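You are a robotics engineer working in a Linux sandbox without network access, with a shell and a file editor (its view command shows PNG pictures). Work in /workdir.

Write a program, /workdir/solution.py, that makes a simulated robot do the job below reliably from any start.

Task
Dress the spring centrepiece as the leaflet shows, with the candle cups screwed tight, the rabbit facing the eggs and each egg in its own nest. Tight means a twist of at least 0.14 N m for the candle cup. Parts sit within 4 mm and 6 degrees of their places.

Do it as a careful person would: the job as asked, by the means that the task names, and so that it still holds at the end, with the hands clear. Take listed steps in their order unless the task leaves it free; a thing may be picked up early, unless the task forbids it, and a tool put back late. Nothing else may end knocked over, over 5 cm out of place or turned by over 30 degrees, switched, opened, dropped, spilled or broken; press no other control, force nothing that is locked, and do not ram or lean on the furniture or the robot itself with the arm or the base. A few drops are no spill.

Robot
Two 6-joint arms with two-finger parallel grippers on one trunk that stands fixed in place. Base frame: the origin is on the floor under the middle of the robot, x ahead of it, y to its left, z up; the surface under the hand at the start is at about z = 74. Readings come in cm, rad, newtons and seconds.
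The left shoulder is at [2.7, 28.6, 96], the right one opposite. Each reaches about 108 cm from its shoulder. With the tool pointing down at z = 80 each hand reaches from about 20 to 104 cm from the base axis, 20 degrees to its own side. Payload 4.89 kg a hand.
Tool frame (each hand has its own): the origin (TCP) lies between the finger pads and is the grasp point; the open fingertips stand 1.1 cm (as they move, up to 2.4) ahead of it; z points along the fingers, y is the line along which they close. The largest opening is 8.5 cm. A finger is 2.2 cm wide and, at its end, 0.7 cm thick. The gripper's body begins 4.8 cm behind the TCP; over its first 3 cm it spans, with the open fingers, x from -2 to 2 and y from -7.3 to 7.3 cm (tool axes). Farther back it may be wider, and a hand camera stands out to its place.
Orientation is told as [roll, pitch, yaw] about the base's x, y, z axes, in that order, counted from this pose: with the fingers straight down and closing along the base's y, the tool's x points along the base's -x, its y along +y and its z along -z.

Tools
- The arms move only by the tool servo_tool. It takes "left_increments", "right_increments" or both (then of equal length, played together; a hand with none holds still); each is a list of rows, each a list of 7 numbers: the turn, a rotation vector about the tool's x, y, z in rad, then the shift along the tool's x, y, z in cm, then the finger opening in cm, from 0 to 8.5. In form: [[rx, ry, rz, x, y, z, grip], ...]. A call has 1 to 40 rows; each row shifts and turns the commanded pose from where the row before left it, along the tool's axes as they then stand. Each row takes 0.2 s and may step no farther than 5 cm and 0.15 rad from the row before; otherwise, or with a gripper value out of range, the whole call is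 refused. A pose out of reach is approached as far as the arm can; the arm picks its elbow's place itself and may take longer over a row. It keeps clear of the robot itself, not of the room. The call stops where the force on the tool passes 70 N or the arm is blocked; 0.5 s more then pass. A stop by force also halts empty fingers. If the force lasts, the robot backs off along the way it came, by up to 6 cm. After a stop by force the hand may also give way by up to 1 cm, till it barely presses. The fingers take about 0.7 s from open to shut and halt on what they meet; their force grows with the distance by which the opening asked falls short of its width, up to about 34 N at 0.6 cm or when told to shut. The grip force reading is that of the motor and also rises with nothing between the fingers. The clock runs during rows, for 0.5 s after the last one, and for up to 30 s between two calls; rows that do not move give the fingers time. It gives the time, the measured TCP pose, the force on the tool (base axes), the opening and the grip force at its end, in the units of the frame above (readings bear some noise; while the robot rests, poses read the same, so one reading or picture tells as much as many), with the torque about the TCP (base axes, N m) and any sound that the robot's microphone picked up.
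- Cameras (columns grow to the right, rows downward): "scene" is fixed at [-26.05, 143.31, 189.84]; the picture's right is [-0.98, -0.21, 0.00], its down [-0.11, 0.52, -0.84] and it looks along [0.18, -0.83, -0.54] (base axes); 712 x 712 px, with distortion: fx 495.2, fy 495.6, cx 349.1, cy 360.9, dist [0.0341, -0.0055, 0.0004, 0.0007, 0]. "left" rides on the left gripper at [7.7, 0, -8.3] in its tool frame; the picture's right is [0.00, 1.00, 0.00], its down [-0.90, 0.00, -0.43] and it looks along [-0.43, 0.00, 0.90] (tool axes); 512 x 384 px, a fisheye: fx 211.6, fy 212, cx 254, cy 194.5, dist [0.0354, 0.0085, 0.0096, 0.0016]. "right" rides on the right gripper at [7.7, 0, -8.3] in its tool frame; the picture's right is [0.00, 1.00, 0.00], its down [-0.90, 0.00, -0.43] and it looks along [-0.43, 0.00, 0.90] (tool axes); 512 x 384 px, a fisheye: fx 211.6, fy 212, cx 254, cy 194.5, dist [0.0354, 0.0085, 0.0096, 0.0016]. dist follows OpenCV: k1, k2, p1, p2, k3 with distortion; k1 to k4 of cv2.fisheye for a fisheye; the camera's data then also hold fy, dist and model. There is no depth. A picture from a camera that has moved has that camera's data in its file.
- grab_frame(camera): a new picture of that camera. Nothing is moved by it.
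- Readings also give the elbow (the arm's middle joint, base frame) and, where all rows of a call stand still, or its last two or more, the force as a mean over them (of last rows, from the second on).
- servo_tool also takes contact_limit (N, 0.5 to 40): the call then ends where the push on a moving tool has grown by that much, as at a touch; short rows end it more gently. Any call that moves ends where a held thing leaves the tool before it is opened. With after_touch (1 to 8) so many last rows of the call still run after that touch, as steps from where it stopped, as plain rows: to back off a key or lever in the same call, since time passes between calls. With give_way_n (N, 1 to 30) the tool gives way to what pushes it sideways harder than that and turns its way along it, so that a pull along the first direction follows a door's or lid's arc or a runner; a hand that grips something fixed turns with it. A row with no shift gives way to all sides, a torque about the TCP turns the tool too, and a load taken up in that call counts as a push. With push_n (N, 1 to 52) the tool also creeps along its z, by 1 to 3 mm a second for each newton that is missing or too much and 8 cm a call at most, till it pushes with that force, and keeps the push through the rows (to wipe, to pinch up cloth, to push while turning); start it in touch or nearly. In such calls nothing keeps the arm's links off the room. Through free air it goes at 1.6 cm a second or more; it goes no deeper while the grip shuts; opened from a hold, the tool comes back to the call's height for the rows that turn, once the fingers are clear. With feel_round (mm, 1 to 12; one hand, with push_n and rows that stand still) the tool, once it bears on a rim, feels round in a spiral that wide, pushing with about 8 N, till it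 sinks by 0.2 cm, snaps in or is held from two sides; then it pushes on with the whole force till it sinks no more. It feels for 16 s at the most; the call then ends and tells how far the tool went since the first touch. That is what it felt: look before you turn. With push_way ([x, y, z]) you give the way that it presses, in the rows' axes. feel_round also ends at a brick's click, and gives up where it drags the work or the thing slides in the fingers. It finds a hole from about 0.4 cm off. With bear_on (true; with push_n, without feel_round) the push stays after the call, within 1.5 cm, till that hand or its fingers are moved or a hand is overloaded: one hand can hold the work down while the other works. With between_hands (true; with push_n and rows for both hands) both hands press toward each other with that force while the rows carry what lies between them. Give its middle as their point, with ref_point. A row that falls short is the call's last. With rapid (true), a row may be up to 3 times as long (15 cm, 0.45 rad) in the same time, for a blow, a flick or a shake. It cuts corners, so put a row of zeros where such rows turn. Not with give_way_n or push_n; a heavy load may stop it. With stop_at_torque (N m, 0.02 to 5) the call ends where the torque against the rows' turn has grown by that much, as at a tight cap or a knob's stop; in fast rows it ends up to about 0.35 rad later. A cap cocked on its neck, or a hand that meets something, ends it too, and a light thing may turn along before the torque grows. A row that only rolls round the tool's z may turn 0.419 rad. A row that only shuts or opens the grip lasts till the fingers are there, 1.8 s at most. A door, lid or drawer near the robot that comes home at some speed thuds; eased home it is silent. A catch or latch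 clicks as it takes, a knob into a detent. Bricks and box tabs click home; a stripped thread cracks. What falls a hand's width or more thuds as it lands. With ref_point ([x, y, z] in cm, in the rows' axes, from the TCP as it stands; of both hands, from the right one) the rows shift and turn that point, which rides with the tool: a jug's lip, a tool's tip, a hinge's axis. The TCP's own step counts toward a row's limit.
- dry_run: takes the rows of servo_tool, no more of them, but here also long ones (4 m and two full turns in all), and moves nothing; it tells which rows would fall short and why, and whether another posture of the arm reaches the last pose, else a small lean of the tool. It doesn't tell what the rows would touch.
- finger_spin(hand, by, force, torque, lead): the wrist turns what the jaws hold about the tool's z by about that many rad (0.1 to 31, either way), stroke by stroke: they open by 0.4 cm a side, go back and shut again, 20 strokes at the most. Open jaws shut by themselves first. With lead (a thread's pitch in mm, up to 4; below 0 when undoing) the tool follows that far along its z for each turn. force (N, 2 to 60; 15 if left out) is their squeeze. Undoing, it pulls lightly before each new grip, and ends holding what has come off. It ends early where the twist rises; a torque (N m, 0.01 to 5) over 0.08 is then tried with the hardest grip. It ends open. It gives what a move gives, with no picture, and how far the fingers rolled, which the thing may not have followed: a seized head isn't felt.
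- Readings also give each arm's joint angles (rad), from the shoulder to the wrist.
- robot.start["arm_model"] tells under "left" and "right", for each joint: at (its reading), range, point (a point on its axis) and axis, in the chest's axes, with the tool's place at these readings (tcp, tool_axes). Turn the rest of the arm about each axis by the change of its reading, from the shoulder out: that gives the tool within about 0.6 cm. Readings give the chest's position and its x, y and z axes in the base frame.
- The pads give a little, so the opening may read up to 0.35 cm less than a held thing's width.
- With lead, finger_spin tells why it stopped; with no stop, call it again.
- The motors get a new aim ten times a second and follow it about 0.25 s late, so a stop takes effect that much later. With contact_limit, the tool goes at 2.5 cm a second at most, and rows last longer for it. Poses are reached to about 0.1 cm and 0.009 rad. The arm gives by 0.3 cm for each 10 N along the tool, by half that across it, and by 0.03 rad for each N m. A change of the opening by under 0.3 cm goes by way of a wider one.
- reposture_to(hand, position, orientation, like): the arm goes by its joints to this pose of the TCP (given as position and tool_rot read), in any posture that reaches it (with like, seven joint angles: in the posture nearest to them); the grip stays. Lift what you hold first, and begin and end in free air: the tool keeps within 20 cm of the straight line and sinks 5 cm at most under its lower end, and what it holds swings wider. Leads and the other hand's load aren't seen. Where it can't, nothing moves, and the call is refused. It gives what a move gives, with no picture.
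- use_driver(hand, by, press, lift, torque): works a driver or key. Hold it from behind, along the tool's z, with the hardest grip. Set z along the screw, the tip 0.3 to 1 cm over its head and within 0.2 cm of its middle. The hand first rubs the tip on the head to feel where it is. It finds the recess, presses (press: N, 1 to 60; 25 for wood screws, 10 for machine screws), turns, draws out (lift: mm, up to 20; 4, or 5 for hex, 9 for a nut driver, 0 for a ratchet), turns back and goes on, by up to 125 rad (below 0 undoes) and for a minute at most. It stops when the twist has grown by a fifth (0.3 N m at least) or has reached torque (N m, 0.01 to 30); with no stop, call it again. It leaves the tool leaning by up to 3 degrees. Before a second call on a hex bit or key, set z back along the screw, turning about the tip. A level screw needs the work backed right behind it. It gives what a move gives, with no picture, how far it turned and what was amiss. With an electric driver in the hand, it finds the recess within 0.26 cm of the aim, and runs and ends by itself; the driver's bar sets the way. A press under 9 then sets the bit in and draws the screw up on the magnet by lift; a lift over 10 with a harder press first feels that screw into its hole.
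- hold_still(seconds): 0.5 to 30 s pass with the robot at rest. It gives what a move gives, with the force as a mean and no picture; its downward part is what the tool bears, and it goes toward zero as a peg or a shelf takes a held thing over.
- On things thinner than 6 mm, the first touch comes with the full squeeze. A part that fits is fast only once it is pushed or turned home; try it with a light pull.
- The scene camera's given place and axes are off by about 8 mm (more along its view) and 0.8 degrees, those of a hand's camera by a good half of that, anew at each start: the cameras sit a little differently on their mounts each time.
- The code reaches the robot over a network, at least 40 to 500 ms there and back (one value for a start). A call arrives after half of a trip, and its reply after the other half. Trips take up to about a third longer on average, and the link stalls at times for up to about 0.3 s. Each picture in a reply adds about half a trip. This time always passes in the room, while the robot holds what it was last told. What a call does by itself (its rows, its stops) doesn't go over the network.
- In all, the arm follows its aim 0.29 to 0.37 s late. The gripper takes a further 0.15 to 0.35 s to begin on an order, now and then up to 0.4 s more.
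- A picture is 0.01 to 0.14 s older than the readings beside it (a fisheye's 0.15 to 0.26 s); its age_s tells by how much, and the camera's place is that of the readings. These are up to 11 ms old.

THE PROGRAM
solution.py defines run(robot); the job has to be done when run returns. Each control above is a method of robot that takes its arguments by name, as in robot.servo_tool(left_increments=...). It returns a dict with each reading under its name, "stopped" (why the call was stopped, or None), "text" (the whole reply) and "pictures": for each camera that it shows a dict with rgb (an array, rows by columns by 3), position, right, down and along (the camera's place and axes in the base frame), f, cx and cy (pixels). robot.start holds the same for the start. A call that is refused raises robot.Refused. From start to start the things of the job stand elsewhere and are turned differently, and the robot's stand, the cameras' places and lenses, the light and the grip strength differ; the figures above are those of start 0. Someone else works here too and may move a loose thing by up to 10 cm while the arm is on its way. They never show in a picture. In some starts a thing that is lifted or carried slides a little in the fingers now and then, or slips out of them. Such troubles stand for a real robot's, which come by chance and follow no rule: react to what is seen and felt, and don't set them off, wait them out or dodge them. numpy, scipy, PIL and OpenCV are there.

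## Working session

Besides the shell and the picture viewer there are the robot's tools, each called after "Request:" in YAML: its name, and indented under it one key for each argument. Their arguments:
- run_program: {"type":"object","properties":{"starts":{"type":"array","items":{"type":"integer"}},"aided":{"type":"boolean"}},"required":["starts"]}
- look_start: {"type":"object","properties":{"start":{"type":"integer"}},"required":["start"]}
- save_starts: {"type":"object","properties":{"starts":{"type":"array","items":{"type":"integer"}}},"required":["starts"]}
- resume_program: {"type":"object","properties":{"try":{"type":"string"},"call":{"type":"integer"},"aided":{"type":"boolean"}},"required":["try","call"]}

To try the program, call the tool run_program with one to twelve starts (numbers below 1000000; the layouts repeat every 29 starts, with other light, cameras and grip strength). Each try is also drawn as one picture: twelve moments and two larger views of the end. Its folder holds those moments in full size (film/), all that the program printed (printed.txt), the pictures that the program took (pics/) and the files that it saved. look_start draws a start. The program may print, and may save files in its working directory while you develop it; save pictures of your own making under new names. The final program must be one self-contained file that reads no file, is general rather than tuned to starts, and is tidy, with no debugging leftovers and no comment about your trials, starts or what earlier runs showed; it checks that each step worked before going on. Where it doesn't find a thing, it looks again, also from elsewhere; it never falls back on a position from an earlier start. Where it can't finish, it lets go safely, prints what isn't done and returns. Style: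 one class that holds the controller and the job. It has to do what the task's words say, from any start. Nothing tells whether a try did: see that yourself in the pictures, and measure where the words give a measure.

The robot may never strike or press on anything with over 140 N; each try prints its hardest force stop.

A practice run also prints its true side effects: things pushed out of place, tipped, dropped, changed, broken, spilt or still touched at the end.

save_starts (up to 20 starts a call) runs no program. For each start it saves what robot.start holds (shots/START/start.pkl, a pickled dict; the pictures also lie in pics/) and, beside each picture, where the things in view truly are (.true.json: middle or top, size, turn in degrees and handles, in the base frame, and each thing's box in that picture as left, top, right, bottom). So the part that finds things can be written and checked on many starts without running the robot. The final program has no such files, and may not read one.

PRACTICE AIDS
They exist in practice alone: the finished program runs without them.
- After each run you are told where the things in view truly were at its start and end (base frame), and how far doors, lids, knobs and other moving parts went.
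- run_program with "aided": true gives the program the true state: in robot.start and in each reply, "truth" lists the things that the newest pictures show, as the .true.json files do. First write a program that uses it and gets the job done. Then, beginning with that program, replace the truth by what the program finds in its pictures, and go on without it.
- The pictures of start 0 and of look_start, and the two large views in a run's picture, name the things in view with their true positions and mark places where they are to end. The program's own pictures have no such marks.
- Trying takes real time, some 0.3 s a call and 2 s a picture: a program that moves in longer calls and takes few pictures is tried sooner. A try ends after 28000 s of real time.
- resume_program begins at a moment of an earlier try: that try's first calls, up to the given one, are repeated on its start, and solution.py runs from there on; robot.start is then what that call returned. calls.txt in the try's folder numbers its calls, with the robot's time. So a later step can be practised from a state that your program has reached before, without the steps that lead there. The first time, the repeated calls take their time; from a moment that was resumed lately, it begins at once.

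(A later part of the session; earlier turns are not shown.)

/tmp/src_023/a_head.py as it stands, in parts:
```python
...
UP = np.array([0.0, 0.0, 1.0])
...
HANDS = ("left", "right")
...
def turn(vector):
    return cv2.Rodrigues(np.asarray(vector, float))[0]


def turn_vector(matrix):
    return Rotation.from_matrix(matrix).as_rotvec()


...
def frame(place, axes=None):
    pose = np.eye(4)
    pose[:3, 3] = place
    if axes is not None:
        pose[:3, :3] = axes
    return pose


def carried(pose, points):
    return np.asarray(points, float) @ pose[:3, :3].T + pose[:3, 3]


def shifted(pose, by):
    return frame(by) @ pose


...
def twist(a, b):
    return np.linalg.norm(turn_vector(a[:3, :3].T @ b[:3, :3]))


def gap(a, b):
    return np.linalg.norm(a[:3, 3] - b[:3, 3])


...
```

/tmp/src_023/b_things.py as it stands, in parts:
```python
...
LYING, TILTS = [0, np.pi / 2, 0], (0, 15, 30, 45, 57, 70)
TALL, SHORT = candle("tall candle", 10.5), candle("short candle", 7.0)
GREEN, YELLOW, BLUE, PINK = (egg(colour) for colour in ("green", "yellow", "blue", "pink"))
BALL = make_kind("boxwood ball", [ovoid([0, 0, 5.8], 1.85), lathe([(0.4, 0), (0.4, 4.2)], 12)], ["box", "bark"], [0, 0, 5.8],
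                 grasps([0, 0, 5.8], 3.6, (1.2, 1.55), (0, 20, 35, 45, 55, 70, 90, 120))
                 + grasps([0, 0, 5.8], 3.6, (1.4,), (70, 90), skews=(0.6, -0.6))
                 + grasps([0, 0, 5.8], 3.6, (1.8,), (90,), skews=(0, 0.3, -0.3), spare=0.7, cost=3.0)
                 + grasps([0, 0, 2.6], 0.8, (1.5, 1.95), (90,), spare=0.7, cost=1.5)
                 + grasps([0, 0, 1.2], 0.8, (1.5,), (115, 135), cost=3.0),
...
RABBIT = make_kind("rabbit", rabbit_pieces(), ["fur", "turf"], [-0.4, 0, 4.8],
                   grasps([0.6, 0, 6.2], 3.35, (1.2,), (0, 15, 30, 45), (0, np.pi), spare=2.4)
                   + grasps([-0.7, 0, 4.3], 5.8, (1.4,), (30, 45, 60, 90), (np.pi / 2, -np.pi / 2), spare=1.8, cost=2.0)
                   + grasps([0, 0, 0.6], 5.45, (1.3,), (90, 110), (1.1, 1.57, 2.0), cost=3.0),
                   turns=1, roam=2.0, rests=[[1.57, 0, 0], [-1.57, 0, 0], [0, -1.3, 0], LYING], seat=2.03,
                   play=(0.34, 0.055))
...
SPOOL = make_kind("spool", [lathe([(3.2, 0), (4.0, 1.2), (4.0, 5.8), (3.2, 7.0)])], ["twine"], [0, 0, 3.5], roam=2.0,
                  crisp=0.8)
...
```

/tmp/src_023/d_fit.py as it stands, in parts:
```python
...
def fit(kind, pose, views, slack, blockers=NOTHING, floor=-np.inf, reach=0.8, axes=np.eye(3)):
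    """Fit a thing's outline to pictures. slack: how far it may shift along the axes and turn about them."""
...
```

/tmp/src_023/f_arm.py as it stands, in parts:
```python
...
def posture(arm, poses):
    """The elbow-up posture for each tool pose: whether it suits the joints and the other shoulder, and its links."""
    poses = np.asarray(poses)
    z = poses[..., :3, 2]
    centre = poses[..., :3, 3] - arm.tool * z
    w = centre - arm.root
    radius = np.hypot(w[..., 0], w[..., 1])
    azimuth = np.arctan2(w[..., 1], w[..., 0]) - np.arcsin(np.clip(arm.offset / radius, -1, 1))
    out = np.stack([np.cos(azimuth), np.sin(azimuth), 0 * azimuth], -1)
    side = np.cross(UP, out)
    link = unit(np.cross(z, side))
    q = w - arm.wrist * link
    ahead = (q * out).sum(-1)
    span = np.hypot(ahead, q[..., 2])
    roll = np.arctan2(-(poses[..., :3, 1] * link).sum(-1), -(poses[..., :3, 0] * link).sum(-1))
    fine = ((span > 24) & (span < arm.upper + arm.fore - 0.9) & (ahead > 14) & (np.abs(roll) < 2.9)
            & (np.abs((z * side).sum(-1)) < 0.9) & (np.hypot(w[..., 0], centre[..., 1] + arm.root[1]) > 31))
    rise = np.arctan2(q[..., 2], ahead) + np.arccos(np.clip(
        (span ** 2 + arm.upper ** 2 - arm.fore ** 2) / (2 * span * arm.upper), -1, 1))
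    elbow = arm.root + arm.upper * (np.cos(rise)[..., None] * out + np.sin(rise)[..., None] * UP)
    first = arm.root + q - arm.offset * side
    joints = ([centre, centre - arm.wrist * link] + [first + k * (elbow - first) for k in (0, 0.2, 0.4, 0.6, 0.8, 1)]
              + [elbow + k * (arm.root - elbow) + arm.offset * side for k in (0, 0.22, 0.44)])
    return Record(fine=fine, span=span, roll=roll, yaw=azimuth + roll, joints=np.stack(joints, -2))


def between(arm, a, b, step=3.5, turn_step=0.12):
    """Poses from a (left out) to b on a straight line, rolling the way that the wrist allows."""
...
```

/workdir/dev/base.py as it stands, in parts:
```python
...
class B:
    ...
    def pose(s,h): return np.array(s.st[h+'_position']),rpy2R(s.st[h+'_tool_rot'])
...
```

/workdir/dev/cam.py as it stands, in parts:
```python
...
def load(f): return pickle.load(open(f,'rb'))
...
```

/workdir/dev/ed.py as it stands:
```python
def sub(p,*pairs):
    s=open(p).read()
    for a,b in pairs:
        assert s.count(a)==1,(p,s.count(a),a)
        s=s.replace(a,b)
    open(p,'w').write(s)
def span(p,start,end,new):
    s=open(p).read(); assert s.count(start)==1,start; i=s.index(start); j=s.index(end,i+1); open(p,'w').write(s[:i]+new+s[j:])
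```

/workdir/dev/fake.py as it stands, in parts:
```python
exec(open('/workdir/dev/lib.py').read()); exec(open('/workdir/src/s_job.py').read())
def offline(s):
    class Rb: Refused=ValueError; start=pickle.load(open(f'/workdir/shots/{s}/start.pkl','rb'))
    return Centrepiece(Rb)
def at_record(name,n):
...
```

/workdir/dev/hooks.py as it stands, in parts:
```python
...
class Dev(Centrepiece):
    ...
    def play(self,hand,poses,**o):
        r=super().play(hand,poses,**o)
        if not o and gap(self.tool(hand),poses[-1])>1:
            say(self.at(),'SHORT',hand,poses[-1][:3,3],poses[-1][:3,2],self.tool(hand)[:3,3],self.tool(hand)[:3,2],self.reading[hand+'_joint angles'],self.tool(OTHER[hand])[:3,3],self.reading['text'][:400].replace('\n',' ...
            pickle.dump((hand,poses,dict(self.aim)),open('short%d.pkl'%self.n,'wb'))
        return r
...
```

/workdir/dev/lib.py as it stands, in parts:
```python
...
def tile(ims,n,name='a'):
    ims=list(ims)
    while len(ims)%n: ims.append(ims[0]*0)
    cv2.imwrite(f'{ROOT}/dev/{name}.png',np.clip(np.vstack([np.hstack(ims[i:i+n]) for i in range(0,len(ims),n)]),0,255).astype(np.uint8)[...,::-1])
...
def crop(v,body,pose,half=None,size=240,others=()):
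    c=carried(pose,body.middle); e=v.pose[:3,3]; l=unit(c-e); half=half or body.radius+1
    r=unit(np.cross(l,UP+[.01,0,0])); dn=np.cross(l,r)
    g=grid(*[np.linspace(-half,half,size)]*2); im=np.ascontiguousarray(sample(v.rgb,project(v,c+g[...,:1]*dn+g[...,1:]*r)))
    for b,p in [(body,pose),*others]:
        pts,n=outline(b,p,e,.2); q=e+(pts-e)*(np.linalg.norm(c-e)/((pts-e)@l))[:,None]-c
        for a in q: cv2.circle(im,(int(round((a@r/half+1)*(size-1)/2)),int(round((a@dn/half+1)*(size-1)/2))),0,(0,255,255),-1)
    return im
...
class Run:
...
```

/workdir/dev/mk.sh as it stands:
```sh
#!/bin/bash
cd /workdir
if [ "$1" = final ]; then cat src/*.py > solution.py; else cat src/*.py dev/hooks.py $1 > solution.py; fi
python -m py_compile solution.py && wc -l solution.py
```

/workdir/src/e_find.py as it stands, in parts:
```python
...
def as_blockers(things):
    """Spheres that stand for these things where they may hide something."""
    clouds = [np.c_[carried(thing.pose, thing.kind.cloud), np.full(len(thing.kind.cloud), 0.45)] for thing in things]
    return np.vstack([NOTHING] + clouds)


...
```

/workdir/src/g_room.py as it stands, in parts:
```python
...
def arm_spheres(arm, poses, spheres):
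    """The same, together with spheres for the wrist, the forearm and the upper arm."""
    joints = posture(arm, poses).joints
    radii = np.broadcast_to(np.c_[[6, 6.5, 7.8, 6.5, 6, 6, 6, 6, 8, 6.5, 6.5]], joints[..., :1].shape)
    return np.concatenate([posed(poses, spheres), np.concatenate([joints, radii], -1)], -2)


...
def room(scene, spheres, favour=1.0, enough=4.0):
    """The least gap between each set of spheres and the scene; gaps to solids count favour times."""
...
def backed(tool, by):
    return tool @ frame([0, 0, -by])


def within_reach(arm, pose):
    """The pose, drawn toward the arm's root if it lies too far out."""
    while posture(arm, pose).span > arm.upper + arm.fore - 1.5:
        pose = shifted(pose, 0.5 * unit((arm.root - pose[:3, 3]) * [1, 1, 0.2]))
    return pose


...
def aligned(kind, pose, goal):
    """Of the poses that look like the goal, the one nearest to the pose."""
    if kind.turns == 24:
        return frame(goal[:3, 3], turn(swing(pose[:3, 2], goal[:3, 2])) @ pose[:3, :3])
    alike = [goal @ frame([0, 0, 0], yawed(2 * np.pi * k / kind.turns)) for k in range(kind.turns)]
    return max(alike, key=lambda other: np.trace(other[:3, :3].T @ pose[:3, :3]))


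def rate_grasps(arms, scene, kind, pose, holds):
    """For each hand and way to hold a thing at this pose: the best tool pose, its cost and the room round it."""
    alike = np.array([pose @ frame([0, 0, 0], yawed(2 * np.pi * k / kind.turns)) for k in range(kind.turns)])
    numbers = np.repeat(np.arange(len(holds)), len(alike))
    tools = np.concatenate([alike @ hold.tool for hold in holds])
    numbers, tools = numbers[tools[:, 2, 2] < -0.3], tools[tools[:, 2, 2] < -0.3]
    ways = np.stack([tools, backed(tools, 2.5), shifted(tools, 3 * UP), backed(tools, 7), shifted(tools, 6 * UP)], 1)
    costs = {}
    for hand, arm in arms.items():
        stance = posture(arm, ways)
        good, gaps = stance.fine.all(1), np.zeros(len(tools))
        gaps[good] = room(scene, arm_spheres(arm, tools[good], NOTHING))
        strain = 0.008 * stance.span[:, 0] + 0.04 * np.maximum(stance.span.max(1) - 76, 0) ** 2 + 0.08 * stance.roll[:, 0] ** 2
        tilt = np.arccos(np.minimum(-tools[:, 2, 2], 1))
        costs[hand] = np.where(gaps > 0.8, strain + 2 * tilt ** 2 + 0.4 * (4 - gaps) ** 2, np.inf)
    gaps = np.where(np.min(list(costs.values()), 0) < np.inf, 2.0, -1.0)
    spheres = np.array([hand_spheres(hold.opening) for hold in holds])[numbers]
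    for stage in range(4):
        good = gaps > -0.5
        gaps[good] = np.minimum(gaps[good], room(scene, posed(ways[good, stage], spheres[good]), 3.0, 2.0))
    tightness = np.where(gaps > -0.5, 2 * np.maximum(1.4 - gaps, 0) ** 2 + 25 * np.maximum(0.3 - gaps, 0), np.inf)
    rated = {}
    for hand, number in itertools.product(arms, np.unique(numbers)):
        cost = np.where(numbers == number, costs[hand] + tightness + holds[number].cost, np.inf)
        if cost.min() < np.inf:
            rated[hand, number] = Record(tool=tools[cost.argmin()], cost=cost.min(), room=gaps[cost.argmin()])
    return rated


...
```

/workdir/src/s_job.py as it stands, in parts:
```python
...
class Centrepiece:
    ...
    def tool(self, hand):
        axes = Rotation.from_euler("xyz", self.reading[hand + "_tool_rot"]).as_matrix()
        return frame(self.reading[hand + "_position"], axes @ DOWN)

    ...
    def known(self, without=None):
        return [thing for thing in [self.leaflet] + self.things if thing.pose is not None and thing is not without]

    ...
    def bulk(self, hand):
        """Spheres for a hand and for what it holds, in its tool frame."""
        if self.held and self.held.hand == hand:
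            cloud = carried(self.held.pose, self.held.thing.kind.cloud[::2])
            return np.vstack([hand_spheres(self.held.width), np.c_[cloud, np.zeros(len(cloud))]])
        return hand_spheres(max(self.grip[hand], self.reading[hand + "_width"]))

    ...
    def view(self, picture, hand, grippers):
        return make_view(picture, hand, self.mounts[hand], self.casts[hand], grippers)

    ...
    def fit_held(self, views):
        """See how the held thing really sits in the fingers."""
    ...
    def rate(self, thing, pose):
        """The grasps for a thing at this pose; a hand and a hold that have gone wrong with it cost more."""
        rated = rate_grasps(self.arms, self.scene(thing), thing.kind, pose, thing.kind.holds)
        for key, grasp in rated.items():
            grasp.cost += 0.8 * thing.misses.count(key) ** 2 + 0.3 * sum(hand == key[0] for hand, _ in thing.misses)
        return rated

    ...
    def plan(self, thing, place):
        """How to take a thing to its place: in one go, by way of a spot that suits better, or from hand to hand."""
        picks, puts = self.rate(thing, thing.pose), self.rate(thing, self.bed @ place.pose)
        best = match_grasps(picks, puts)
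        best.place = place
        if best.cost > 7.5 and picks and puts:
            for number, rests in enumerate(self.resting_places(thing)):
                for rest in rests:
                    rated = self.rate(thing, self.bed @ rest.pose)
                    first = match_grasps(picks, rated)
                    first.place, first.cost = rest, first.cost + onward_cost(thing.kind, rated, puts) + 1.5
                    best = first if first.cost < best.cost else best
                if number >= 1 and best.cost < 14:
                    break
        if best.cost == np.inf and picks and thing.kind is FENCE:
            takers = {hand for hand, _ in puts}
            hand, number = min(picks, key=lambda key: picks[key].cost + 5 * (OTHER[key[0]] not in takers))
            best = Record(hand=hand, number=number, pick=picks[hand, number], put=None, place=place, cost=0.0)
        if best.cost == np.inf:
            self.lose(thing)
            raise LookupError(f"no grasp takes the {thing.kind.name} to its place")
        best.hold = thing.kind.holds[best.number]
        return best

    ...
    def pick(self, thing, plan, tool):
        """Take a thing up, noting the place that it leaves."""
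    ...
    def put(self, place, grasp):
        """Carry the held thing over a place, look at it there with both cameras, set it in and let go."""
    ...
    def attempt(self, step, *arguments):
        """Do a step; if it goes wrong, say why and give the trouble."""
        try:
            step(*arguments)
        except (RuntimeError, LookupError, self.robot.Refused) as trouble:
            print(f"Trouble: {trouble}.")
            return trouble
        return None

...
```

```bash
cd /workdir; cat > /tmp/e.py <<'E'
exec(open('/workdir/dev/ed.py').read())
sub('/workdir/src/b_things.py',('rests=[[1.57, 0, 0], [-1.57, 0, 0], [0, -1.3, 0], LYING]','rests=[[1.64, 0.52, 0], [-1.65, 0.36, 0], [0.94, -1.28, 0], LYING]'))
sub('/workdir/src/s_job.py',('''                for rest in rests:
                    rated = self.rate(thing, self.bed @ rest.pose)
''','''                for rest in (rest for rest in rests if not is_alike(thing.kind, thing.pose, self.bed @ rest.pose)):
                    rated = self.rate(thing, self.bed @ rest.pose)
'''))
sub('/workdir/src/g_room.py',('''def rate_grasps(''','''def is_alike(kind, pose, other):
    """Whether a thing would look much the same at both poses."""
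    return gap(pose, other) < 6 and twist(pose, aligned(kind, pose, other)) < 0.5


def rate_grasps('''))
span('/workdir/src/f_arm.py','    fine = (','    elbow = ','''    rise = np.arctan2(q[..., 2], ahead) + np.arccos(np.clip(
        (span ** 2 + arm.upper ** 2 - arm.fore ** 2) / (2 * span * arm.upper), -1, 1))
    fold = np.arccos(np.clip((span ** 2 - arm.upper ** 2 - arm.fore ** 2) / (2 * arm.upper * arm.fore), -1, 1))
    bend = np.pi / 2 - rise + fold + np.arctan2(link[..., 2], (link * out).sum(-1))
    fine = ((span > 24) & (span < arm.upper + arm.fore - 0.9) & (ahead > 14) & (bend < 4.68) & (np.abs(roll) < 2.9)
            & (np.abs((z * side).sum(-1)) < 0.9) & (np.hypot(w[..., 0], centre[..., 1] + arm.root[1]) > 31))
''')
E
python /tmp/e.py
cat > /tmp/a.py <<'E'
exec(open('/workdir/dev/fake.py').read())
c=offline(10); a=c.arms['left']
h,poses,aim=pickle.load(open(glob.glob('/workdir/runs/023_start68/short*.pkl')[0],'rb'))
print([(bool(posture(a,p).fine),p[:3,3]) for p in poses])
R=Run('023_start70')
for n in (183,188):
    c=at_record('023_start70',n); vs=[R.view(n-1),R.view(n)]; b=c.held.thing.pose; t=time.time(); f=c.fit_held(vs)
    print(n,'%.1fs'%(time.time()-t),f.score,f.merit,f.pose[:3,3]-b[:3,3],np.degrees(turn_vector(f.pose[:3,:3]@b[:3,:3].T)))
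c=at_record('023_start65',694); th=[t for t in c.things if t.kind is RABBIT][0]; tl=lambda T:np.degrees(np.arccos(min(1,-T[2,2])))
for i in range(4):
    t=time.time(); p=c.plan(th,c.places[5]); print('%.1fs'%(time.time()-t),p.hand,p.cost,tl(p.pick.tool),tl(p.put.tool),(c.bed@p.place.pose)[:3,3],(c.bed@p.place.pose)[:3,2]); th.pose=c.bed@p.place.pose
    if p.place is c.places[5]: break
E
python /tmp/a.py
```

```text
[(False, array([53.07, 13.32, 76.88])), (False, array([52.12, 13.87, 77.27])), (False, array([51.17, 14.42, 77.67])), (False, array([50.22, 14.96, 78.07])), (False, array([49.27, 15.51, 78.47])), (False, array([48.32, 16.06, 78.87]))]
183 10.5s 0.4773625867434922 21.79193458805337 [-0.09 -0.06 -2.48] [0.09 1.11 2.85]
188 10.0s 0.62657621088542 46.3476897503887 [-0.7  -0.31  1.16] [ -3.32   0.8  -17.91]
9.5s left 15.879858467074534 20.30970241839044 53.66803930306644 [54.81 36.17 77.61] [ 0.15  0.99 -0.02]
0.1s left 3.9300150821896156 56.10830125229541 45.0 [71.91 -7.63 76.04] [0. 0. 1.]
```

```bash
cd /workdir; cat > /tmp/a.py <<'E'
exec(open('/workdir/dev/fake.py').read())
R=Run('023_start70'); n=183
c=at_record('023_start70',n); vs=[R.view(n-1),R.view(n)]; th=c.held.thing; b=th.pose; bl=as_blockers(c.known(th)); tool=c.tool(c.held.hand); print(c.held.hand)
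rng=np.random.default_rng(0); fs=[]
for j in range(200):
    cc=carried(b,RABBIT.core); p=frame(cc+rng.normal([0,0,-1.5],[.5,.3,.7]),turn(rng.normal(0,[.08,.08,.3])))@shifted(b,-cc)
    fs.append(fit(RABBIT,p,vs,[.6,.3,.6,.15,.15,.15],bl,axes=tool[:3,:3]))
fs.sort(key=lambda f:-f.merit)
for f in fs[:12]: print('%.2f %.0f'%(f.score,f.merit),f.pose[:3,3]-b[:3,3],np.degrees(turn_vector(f.pose[:3,:3]@b[:3,:3].T)))
tile([crop(v,RABBIT,fs[0].pose,half=8,size=400) for v in vs],2)
E
python /tmp/a.py
```

```text
left
0.56 31 [-0.7  -0.45 -1.29] [-4.49  1.42  5.31]
0.53 31 [-0.42  0.06 -1.5 ] [  0.02  -0.15 -15.83]
0.52 29 [-0.69 -0.52 -1.48] [ -6.59   1.03 -19.27]
0.52 28 [-0.71 -0.51 -1.65] [-4.94  2.88 -3.14]
0.53 27 [-0.81 -0.29 -1.56] [-4.77  5.25 10.66]
0.52 27 [-0.74  0.22 -1.95] [2.21 2.14 9.64]
0.51 27 [-0.79  0.22 -1.76] [-0.47  4.76  4.08]
0.51 26 [-0.56  0.44 -1.92] [2.86 1.02 7.51]
0.51 26 [-0.77 -0.08 -1.72] [-1.75  4.58  5.86]
0.50 25 [-0.54  0.08 -1.62] [ -0.12   3.76 -15.32]
0.48 25 [-0.61  0.42 -2.33] [  5.68   3.04 -36.12]
0.48 23 [-0.82  0.27 -1.66] [ 2.84  4.57 -7.06]
```

```bash
cd /workdir; cat > /tmp/a.py <<'E'
exec(open('/workdir/dev/fake.py').read())
src=open('/workdir/src/f_arm.py').read().replace('Record(fine=fine,','Record(bend=bend,fine=fine,'); exec(src)
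c=offline(10); a=c.arms['left']
h,poses,aim=pickle.load(open(glob.glob('/workdir/runs/023_start68/short*.pkl')[0],'rb'))
print([round(float(posture(a,p).bend),3) for p in poses], posture(a,frame([50.41,14.93,78.15],poses[0][:3,:3])).bend)
for h in HANDS: print(posture(c.arms[h],c.tool(h)).bend,c.reading[h+'_joint angles'])
E
python /tmp/a.py; grep -B3 -A3 "no free way" runs/023_start66/log.txt runs/023_start69/log.txt | cut -c1-220 | head -60
```

```text
[4.683, 4.715, 4.749, 4.784, 4.821, 4.86] 4.77570082005401
1.7591230155315014 [0.234, 0.082, 0.0, 1.677, 1.759, 1.571, 0.236]
1.834206930455518 [-0.045, -0.024, 0.0, 1.859, 1.834, 1.571, -0.045]
runs/023_start66/log.txt-[636 1658]   held 0.80/1.0 [-0.05  0.02 -0.13] [-0.  0.  0.] bed [ 0. -0.] 
runs/023_start66/log.txt-[637 1663]   lower True [ 0.02  0.05 -0.1 ] [1.3, 0.3, -0.5]
runs/023_start66/log.txt-[642 1667] PLAN pink egg [43.45 38.82 75.82] lean 95 left RELAY [-16.19  40.53   0.  ] cost 10.0 tilt 50 45 room 0.7 2.0 cpu 320
runs/023_start66/log.txt:[642 1667] TROUBLE fill RuntimeError('no free way for the left hand')
runs/023_start66/log.txt-[642 1667] PLAN pink egg [43.45 38.82 75.82] lean 95 left RELAY [-16.19  40.53   0.  ] cost 12.1 tilt 50 45 room 0.5 2.0 cpu 324
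runs/023_start66/log.txt:[642 1667] TROUBLE fill RuntimeError('no free way for the left hand')
runs/023_start66/log.txt-[642 1667] PLAN pink egg [43.45 38.82 75.82] lean 95 left RELAY [-16.19  40.53   0.  ] cost 14.0 tilt 50 45 room 0.7 2.0 cpu 327
runs/023_start66/log.txt:[642 1667] TROUBLE fill RuntimeError('no free way for the left hand')
runs/023_start66/log.txt-[642 1667] PLAN pink egg [43.45 38.82 75.82] lean 95 left RELAY [-16.19  40.53   0.  ] cost 16.1 tilt 50 45 room 0.5 2.0 cpu 338
runs/023_start66/log.txt:[642 1667] TROUBLE fill RuntimeError('no free way for the left hand')
runs/023_start66/log.txt-[642 1667] DROP by laying short candle left 5.680291370606816 [48.88  1.09 75.98]
runs/023_start66/log.txt-[646 1700]   near 0.74 [-0.01  0.03 -0.  ] [-0.  0.  0.] 
runs/023_start66/log.txt-[649 1708]   width 3.98 3.98
--
runs/023_start69/log.txt-[291 823] PLAN boxwood ball [108.99 -35.33  74.18] lean 75 right  [ 3.49 14.9   1.  ] cost 4.3 tilt 40 35 room 1.1 1.5 cpu 136
runs/023_start69/log.txt-[294 838]   near 0.59 [-0.12  0.04  0.28] [-2.2 -5.4 -0. ] 
runs/023_start69/log.txt-[297 846]   width 3.69 3.69
runs/023_start69/log.txt:[297 846] TROUBLE fill RuntimeError('no free way for the right hand')
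runs/023_start69/log.txt:[297 846] TROUBLE put_back RuntimeError('no free way for the right hand')
runs/023_start69/log.txt-[298 853]   lose boxwood ball [109.04 -35.24  75.  ]
runs/023_start69/log.txt-[309 870] SEARCH boxwood ball [103.75 -33.05  77.  ] (array([103.29, -33.62,  75.86]), 88)
runs/023_start69/log.txt-[309 870] PLAN boxwood ball [ 72.66 -33.31  75.32] lean 85 right  [ 3.49 14.9   1.  ] cost 3.9 tilt 40 45 room 1.3 1.1 cpu 147
```

```bash
cd /workdir; cat > /tmp/a.py <<'E'
exec(open('/workdir/dev/fake.py').read())
def why(c,hand,target):
    load=c.held.thing if c.held and c.held.hand==hand else None
    arm,scene,spheres,start,end,lowest=c.arms[hand],c.scene(load),c.bulk(hand),c.aim[hand],target,c.height+(0 if load else 14.5)
    print('start',start[:3,3],start[:3,2],posture(arm,start).roll,posture(arm,start).span,'end',end[:3,3],end[:3,2],posture(arm,end).roll,posture(arm,end).span)
    for lift,bow in [(l,b) for l in (0,3,6,12,21,30) for b in (0,9)]:
        level = max(min(start[2, 3], end[2, 3]), lowest) + lift
        corners = [within_reach(arm, shifted(pose, UP * (level - pose[2, 3]))) if level > pose[2, 3] else pose for pose in (start, end)]
        if bow:
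            line = between(arm, *corners); corners.insert(1, shifted(line[len(line) // 2], [-bow, 0, 0]))
        across = np.array(corners[:1] + [pose for a, b in zip(corners, corners[1:]) for pose in between(arm, a, b, 1.8)])
        st=posture(arm,across); r=room(scene, arm_spheres(arm, across, spheres))
        print(lift,bow,''.join('.' if f else 'x' for f in st.fine),'room %.1f at %d'%(r.min(),r.argmin()),'span %.0f..%.0f roll %.1f'%(st.span.min(),st.span.max(),np.abs(st.roll).max()))
c=at_record('023_start66',642); th=[t for t in c.things if t.kind is PINK][0]; th.pose=min((t for t in c.things if t.kind is PINK),key=lambda t:0).pose
for t in c.things:
    if t.pose is not None and t.kind is not PINK and t.kind not in (TALL,SHORT,SPOOL): t.place=True
p=c.plan(th,c.places[17]); print(p.hand,p.cost); why(c,p.hand,backed(p.pick.tool,7))
c=at_record('023_start69',294); th=min((t for t in c.things if t.kind is BALL),key=lambda t:-t.pose[0,3]); p=c.plan(th,c.places[10]); print(p.hand,p.cost)
c.aim[p.hand]=shifted(p.pick.tool,2.2*UP); c.held=Record(hand=p.hand,thing=th,pose=inv(p.pick.tool)@th.pose,width=3.7,opening=4.6)
why(c,p.hand,shifted(p.put.tool,4.4*UP))
E
python /tmp/a.py
```

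```text
left 10.66161595676455
start [46.49 40.73 84.4 ] [-0.15 -0.08 -0.99] 0.19676648477956585 35.05562550799806 end [46.58 40.67 84.09] [-0.15 -0.09 -0.99] 0.19696475369688382 34.98823136929751
0 0 .. room 4.0 at 0 span 37..37 roll 0.2
0 9 ........... room 4.0 at 0 span 29..37 roll 0.2
3 0 .. room 4.0 at 0 span 38..38 roll 0.2
3 9 ........... room 4.0 at 0 span 31..38 roll 0.2
6 0 .. room 4.0 at 0 span 40..40 roll 0.2
6 9 ........... room 4.0 at 0 span 33..40 roll 0.2
12 0 .. room 4.0 at 0 span 44..44 roll 0.2
12 9 ........... room 4.0 at 0 span 38..44 roll 0.2
21 0 .. room 4.0 at 0 span 51..51 roll 0.2
21 9 ........... room 4.0 at 0 span 45..51 roll 0.2
30 0 .. room 4.0 at 0 span 58..58 roll 0.2
30 9 ........... room 4.0 at 0 span 53..58 roll 0.2
right 3.700361366752016
start [103.11 -32.89  78.83] [ 0.59 -0.24 -0.77] 2.8172489753609704 75.27583586165304 end [74.05 17.03 86.18] [ 0.49  0.3  -0.82] -0.013473082941594546 67.17800987194963
0 0 .................................. room -1.0 at 13 span 66..75 roll 2.8
0 9 .................................... room -1.2 at 25 span 59..75 roll 2.8
3 0 .................................. room -0.7 at 13 span 66..75 roll 2.8
3 9 ................................... room -1.0 at 26 span 59..75 roll 2.8
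6 0 .................................. room -0.7 at 0 span 66..75 roll 2.8
6 9 ................................... room -0.7 at 25 span 59..75 roll 2.8
12 0 .................................. room -0.7 at 0 span 67..75 roll 2.8
12 9 ................................... room -0.7 at 0 span 60..75 roll 2.8
21 0 .................................. room -0.7 at 0 span 69..77 roll 2.8
21 9 ................................... room -0.7 at 0 span 62..77 roll 2.8
30 0 .................................. room -0.7 at 0 span 72..79 roll 2.8
30 9 ................................... room -0.7 at 0 span 65..79 roll 2.8
```

```bash
cd /workdir; cat > /tmp/e.py <<'E'
exec(open('/workdir/dev/ed.py').read())
sub('/workdir/src/s_job.py',('except (RuntimeError, LookupError, self.robot.Refused) as trouble:','except (RuntimeError, LookupError, ValueError, self.robot.Refused) as trouble:'))
E
python /tmp/e.py; dev/mk.sh; df -h /workdir | tail -1
```

```text
1857 solution.py
/dev/vda        252G  4.5G   77G   6% /
```

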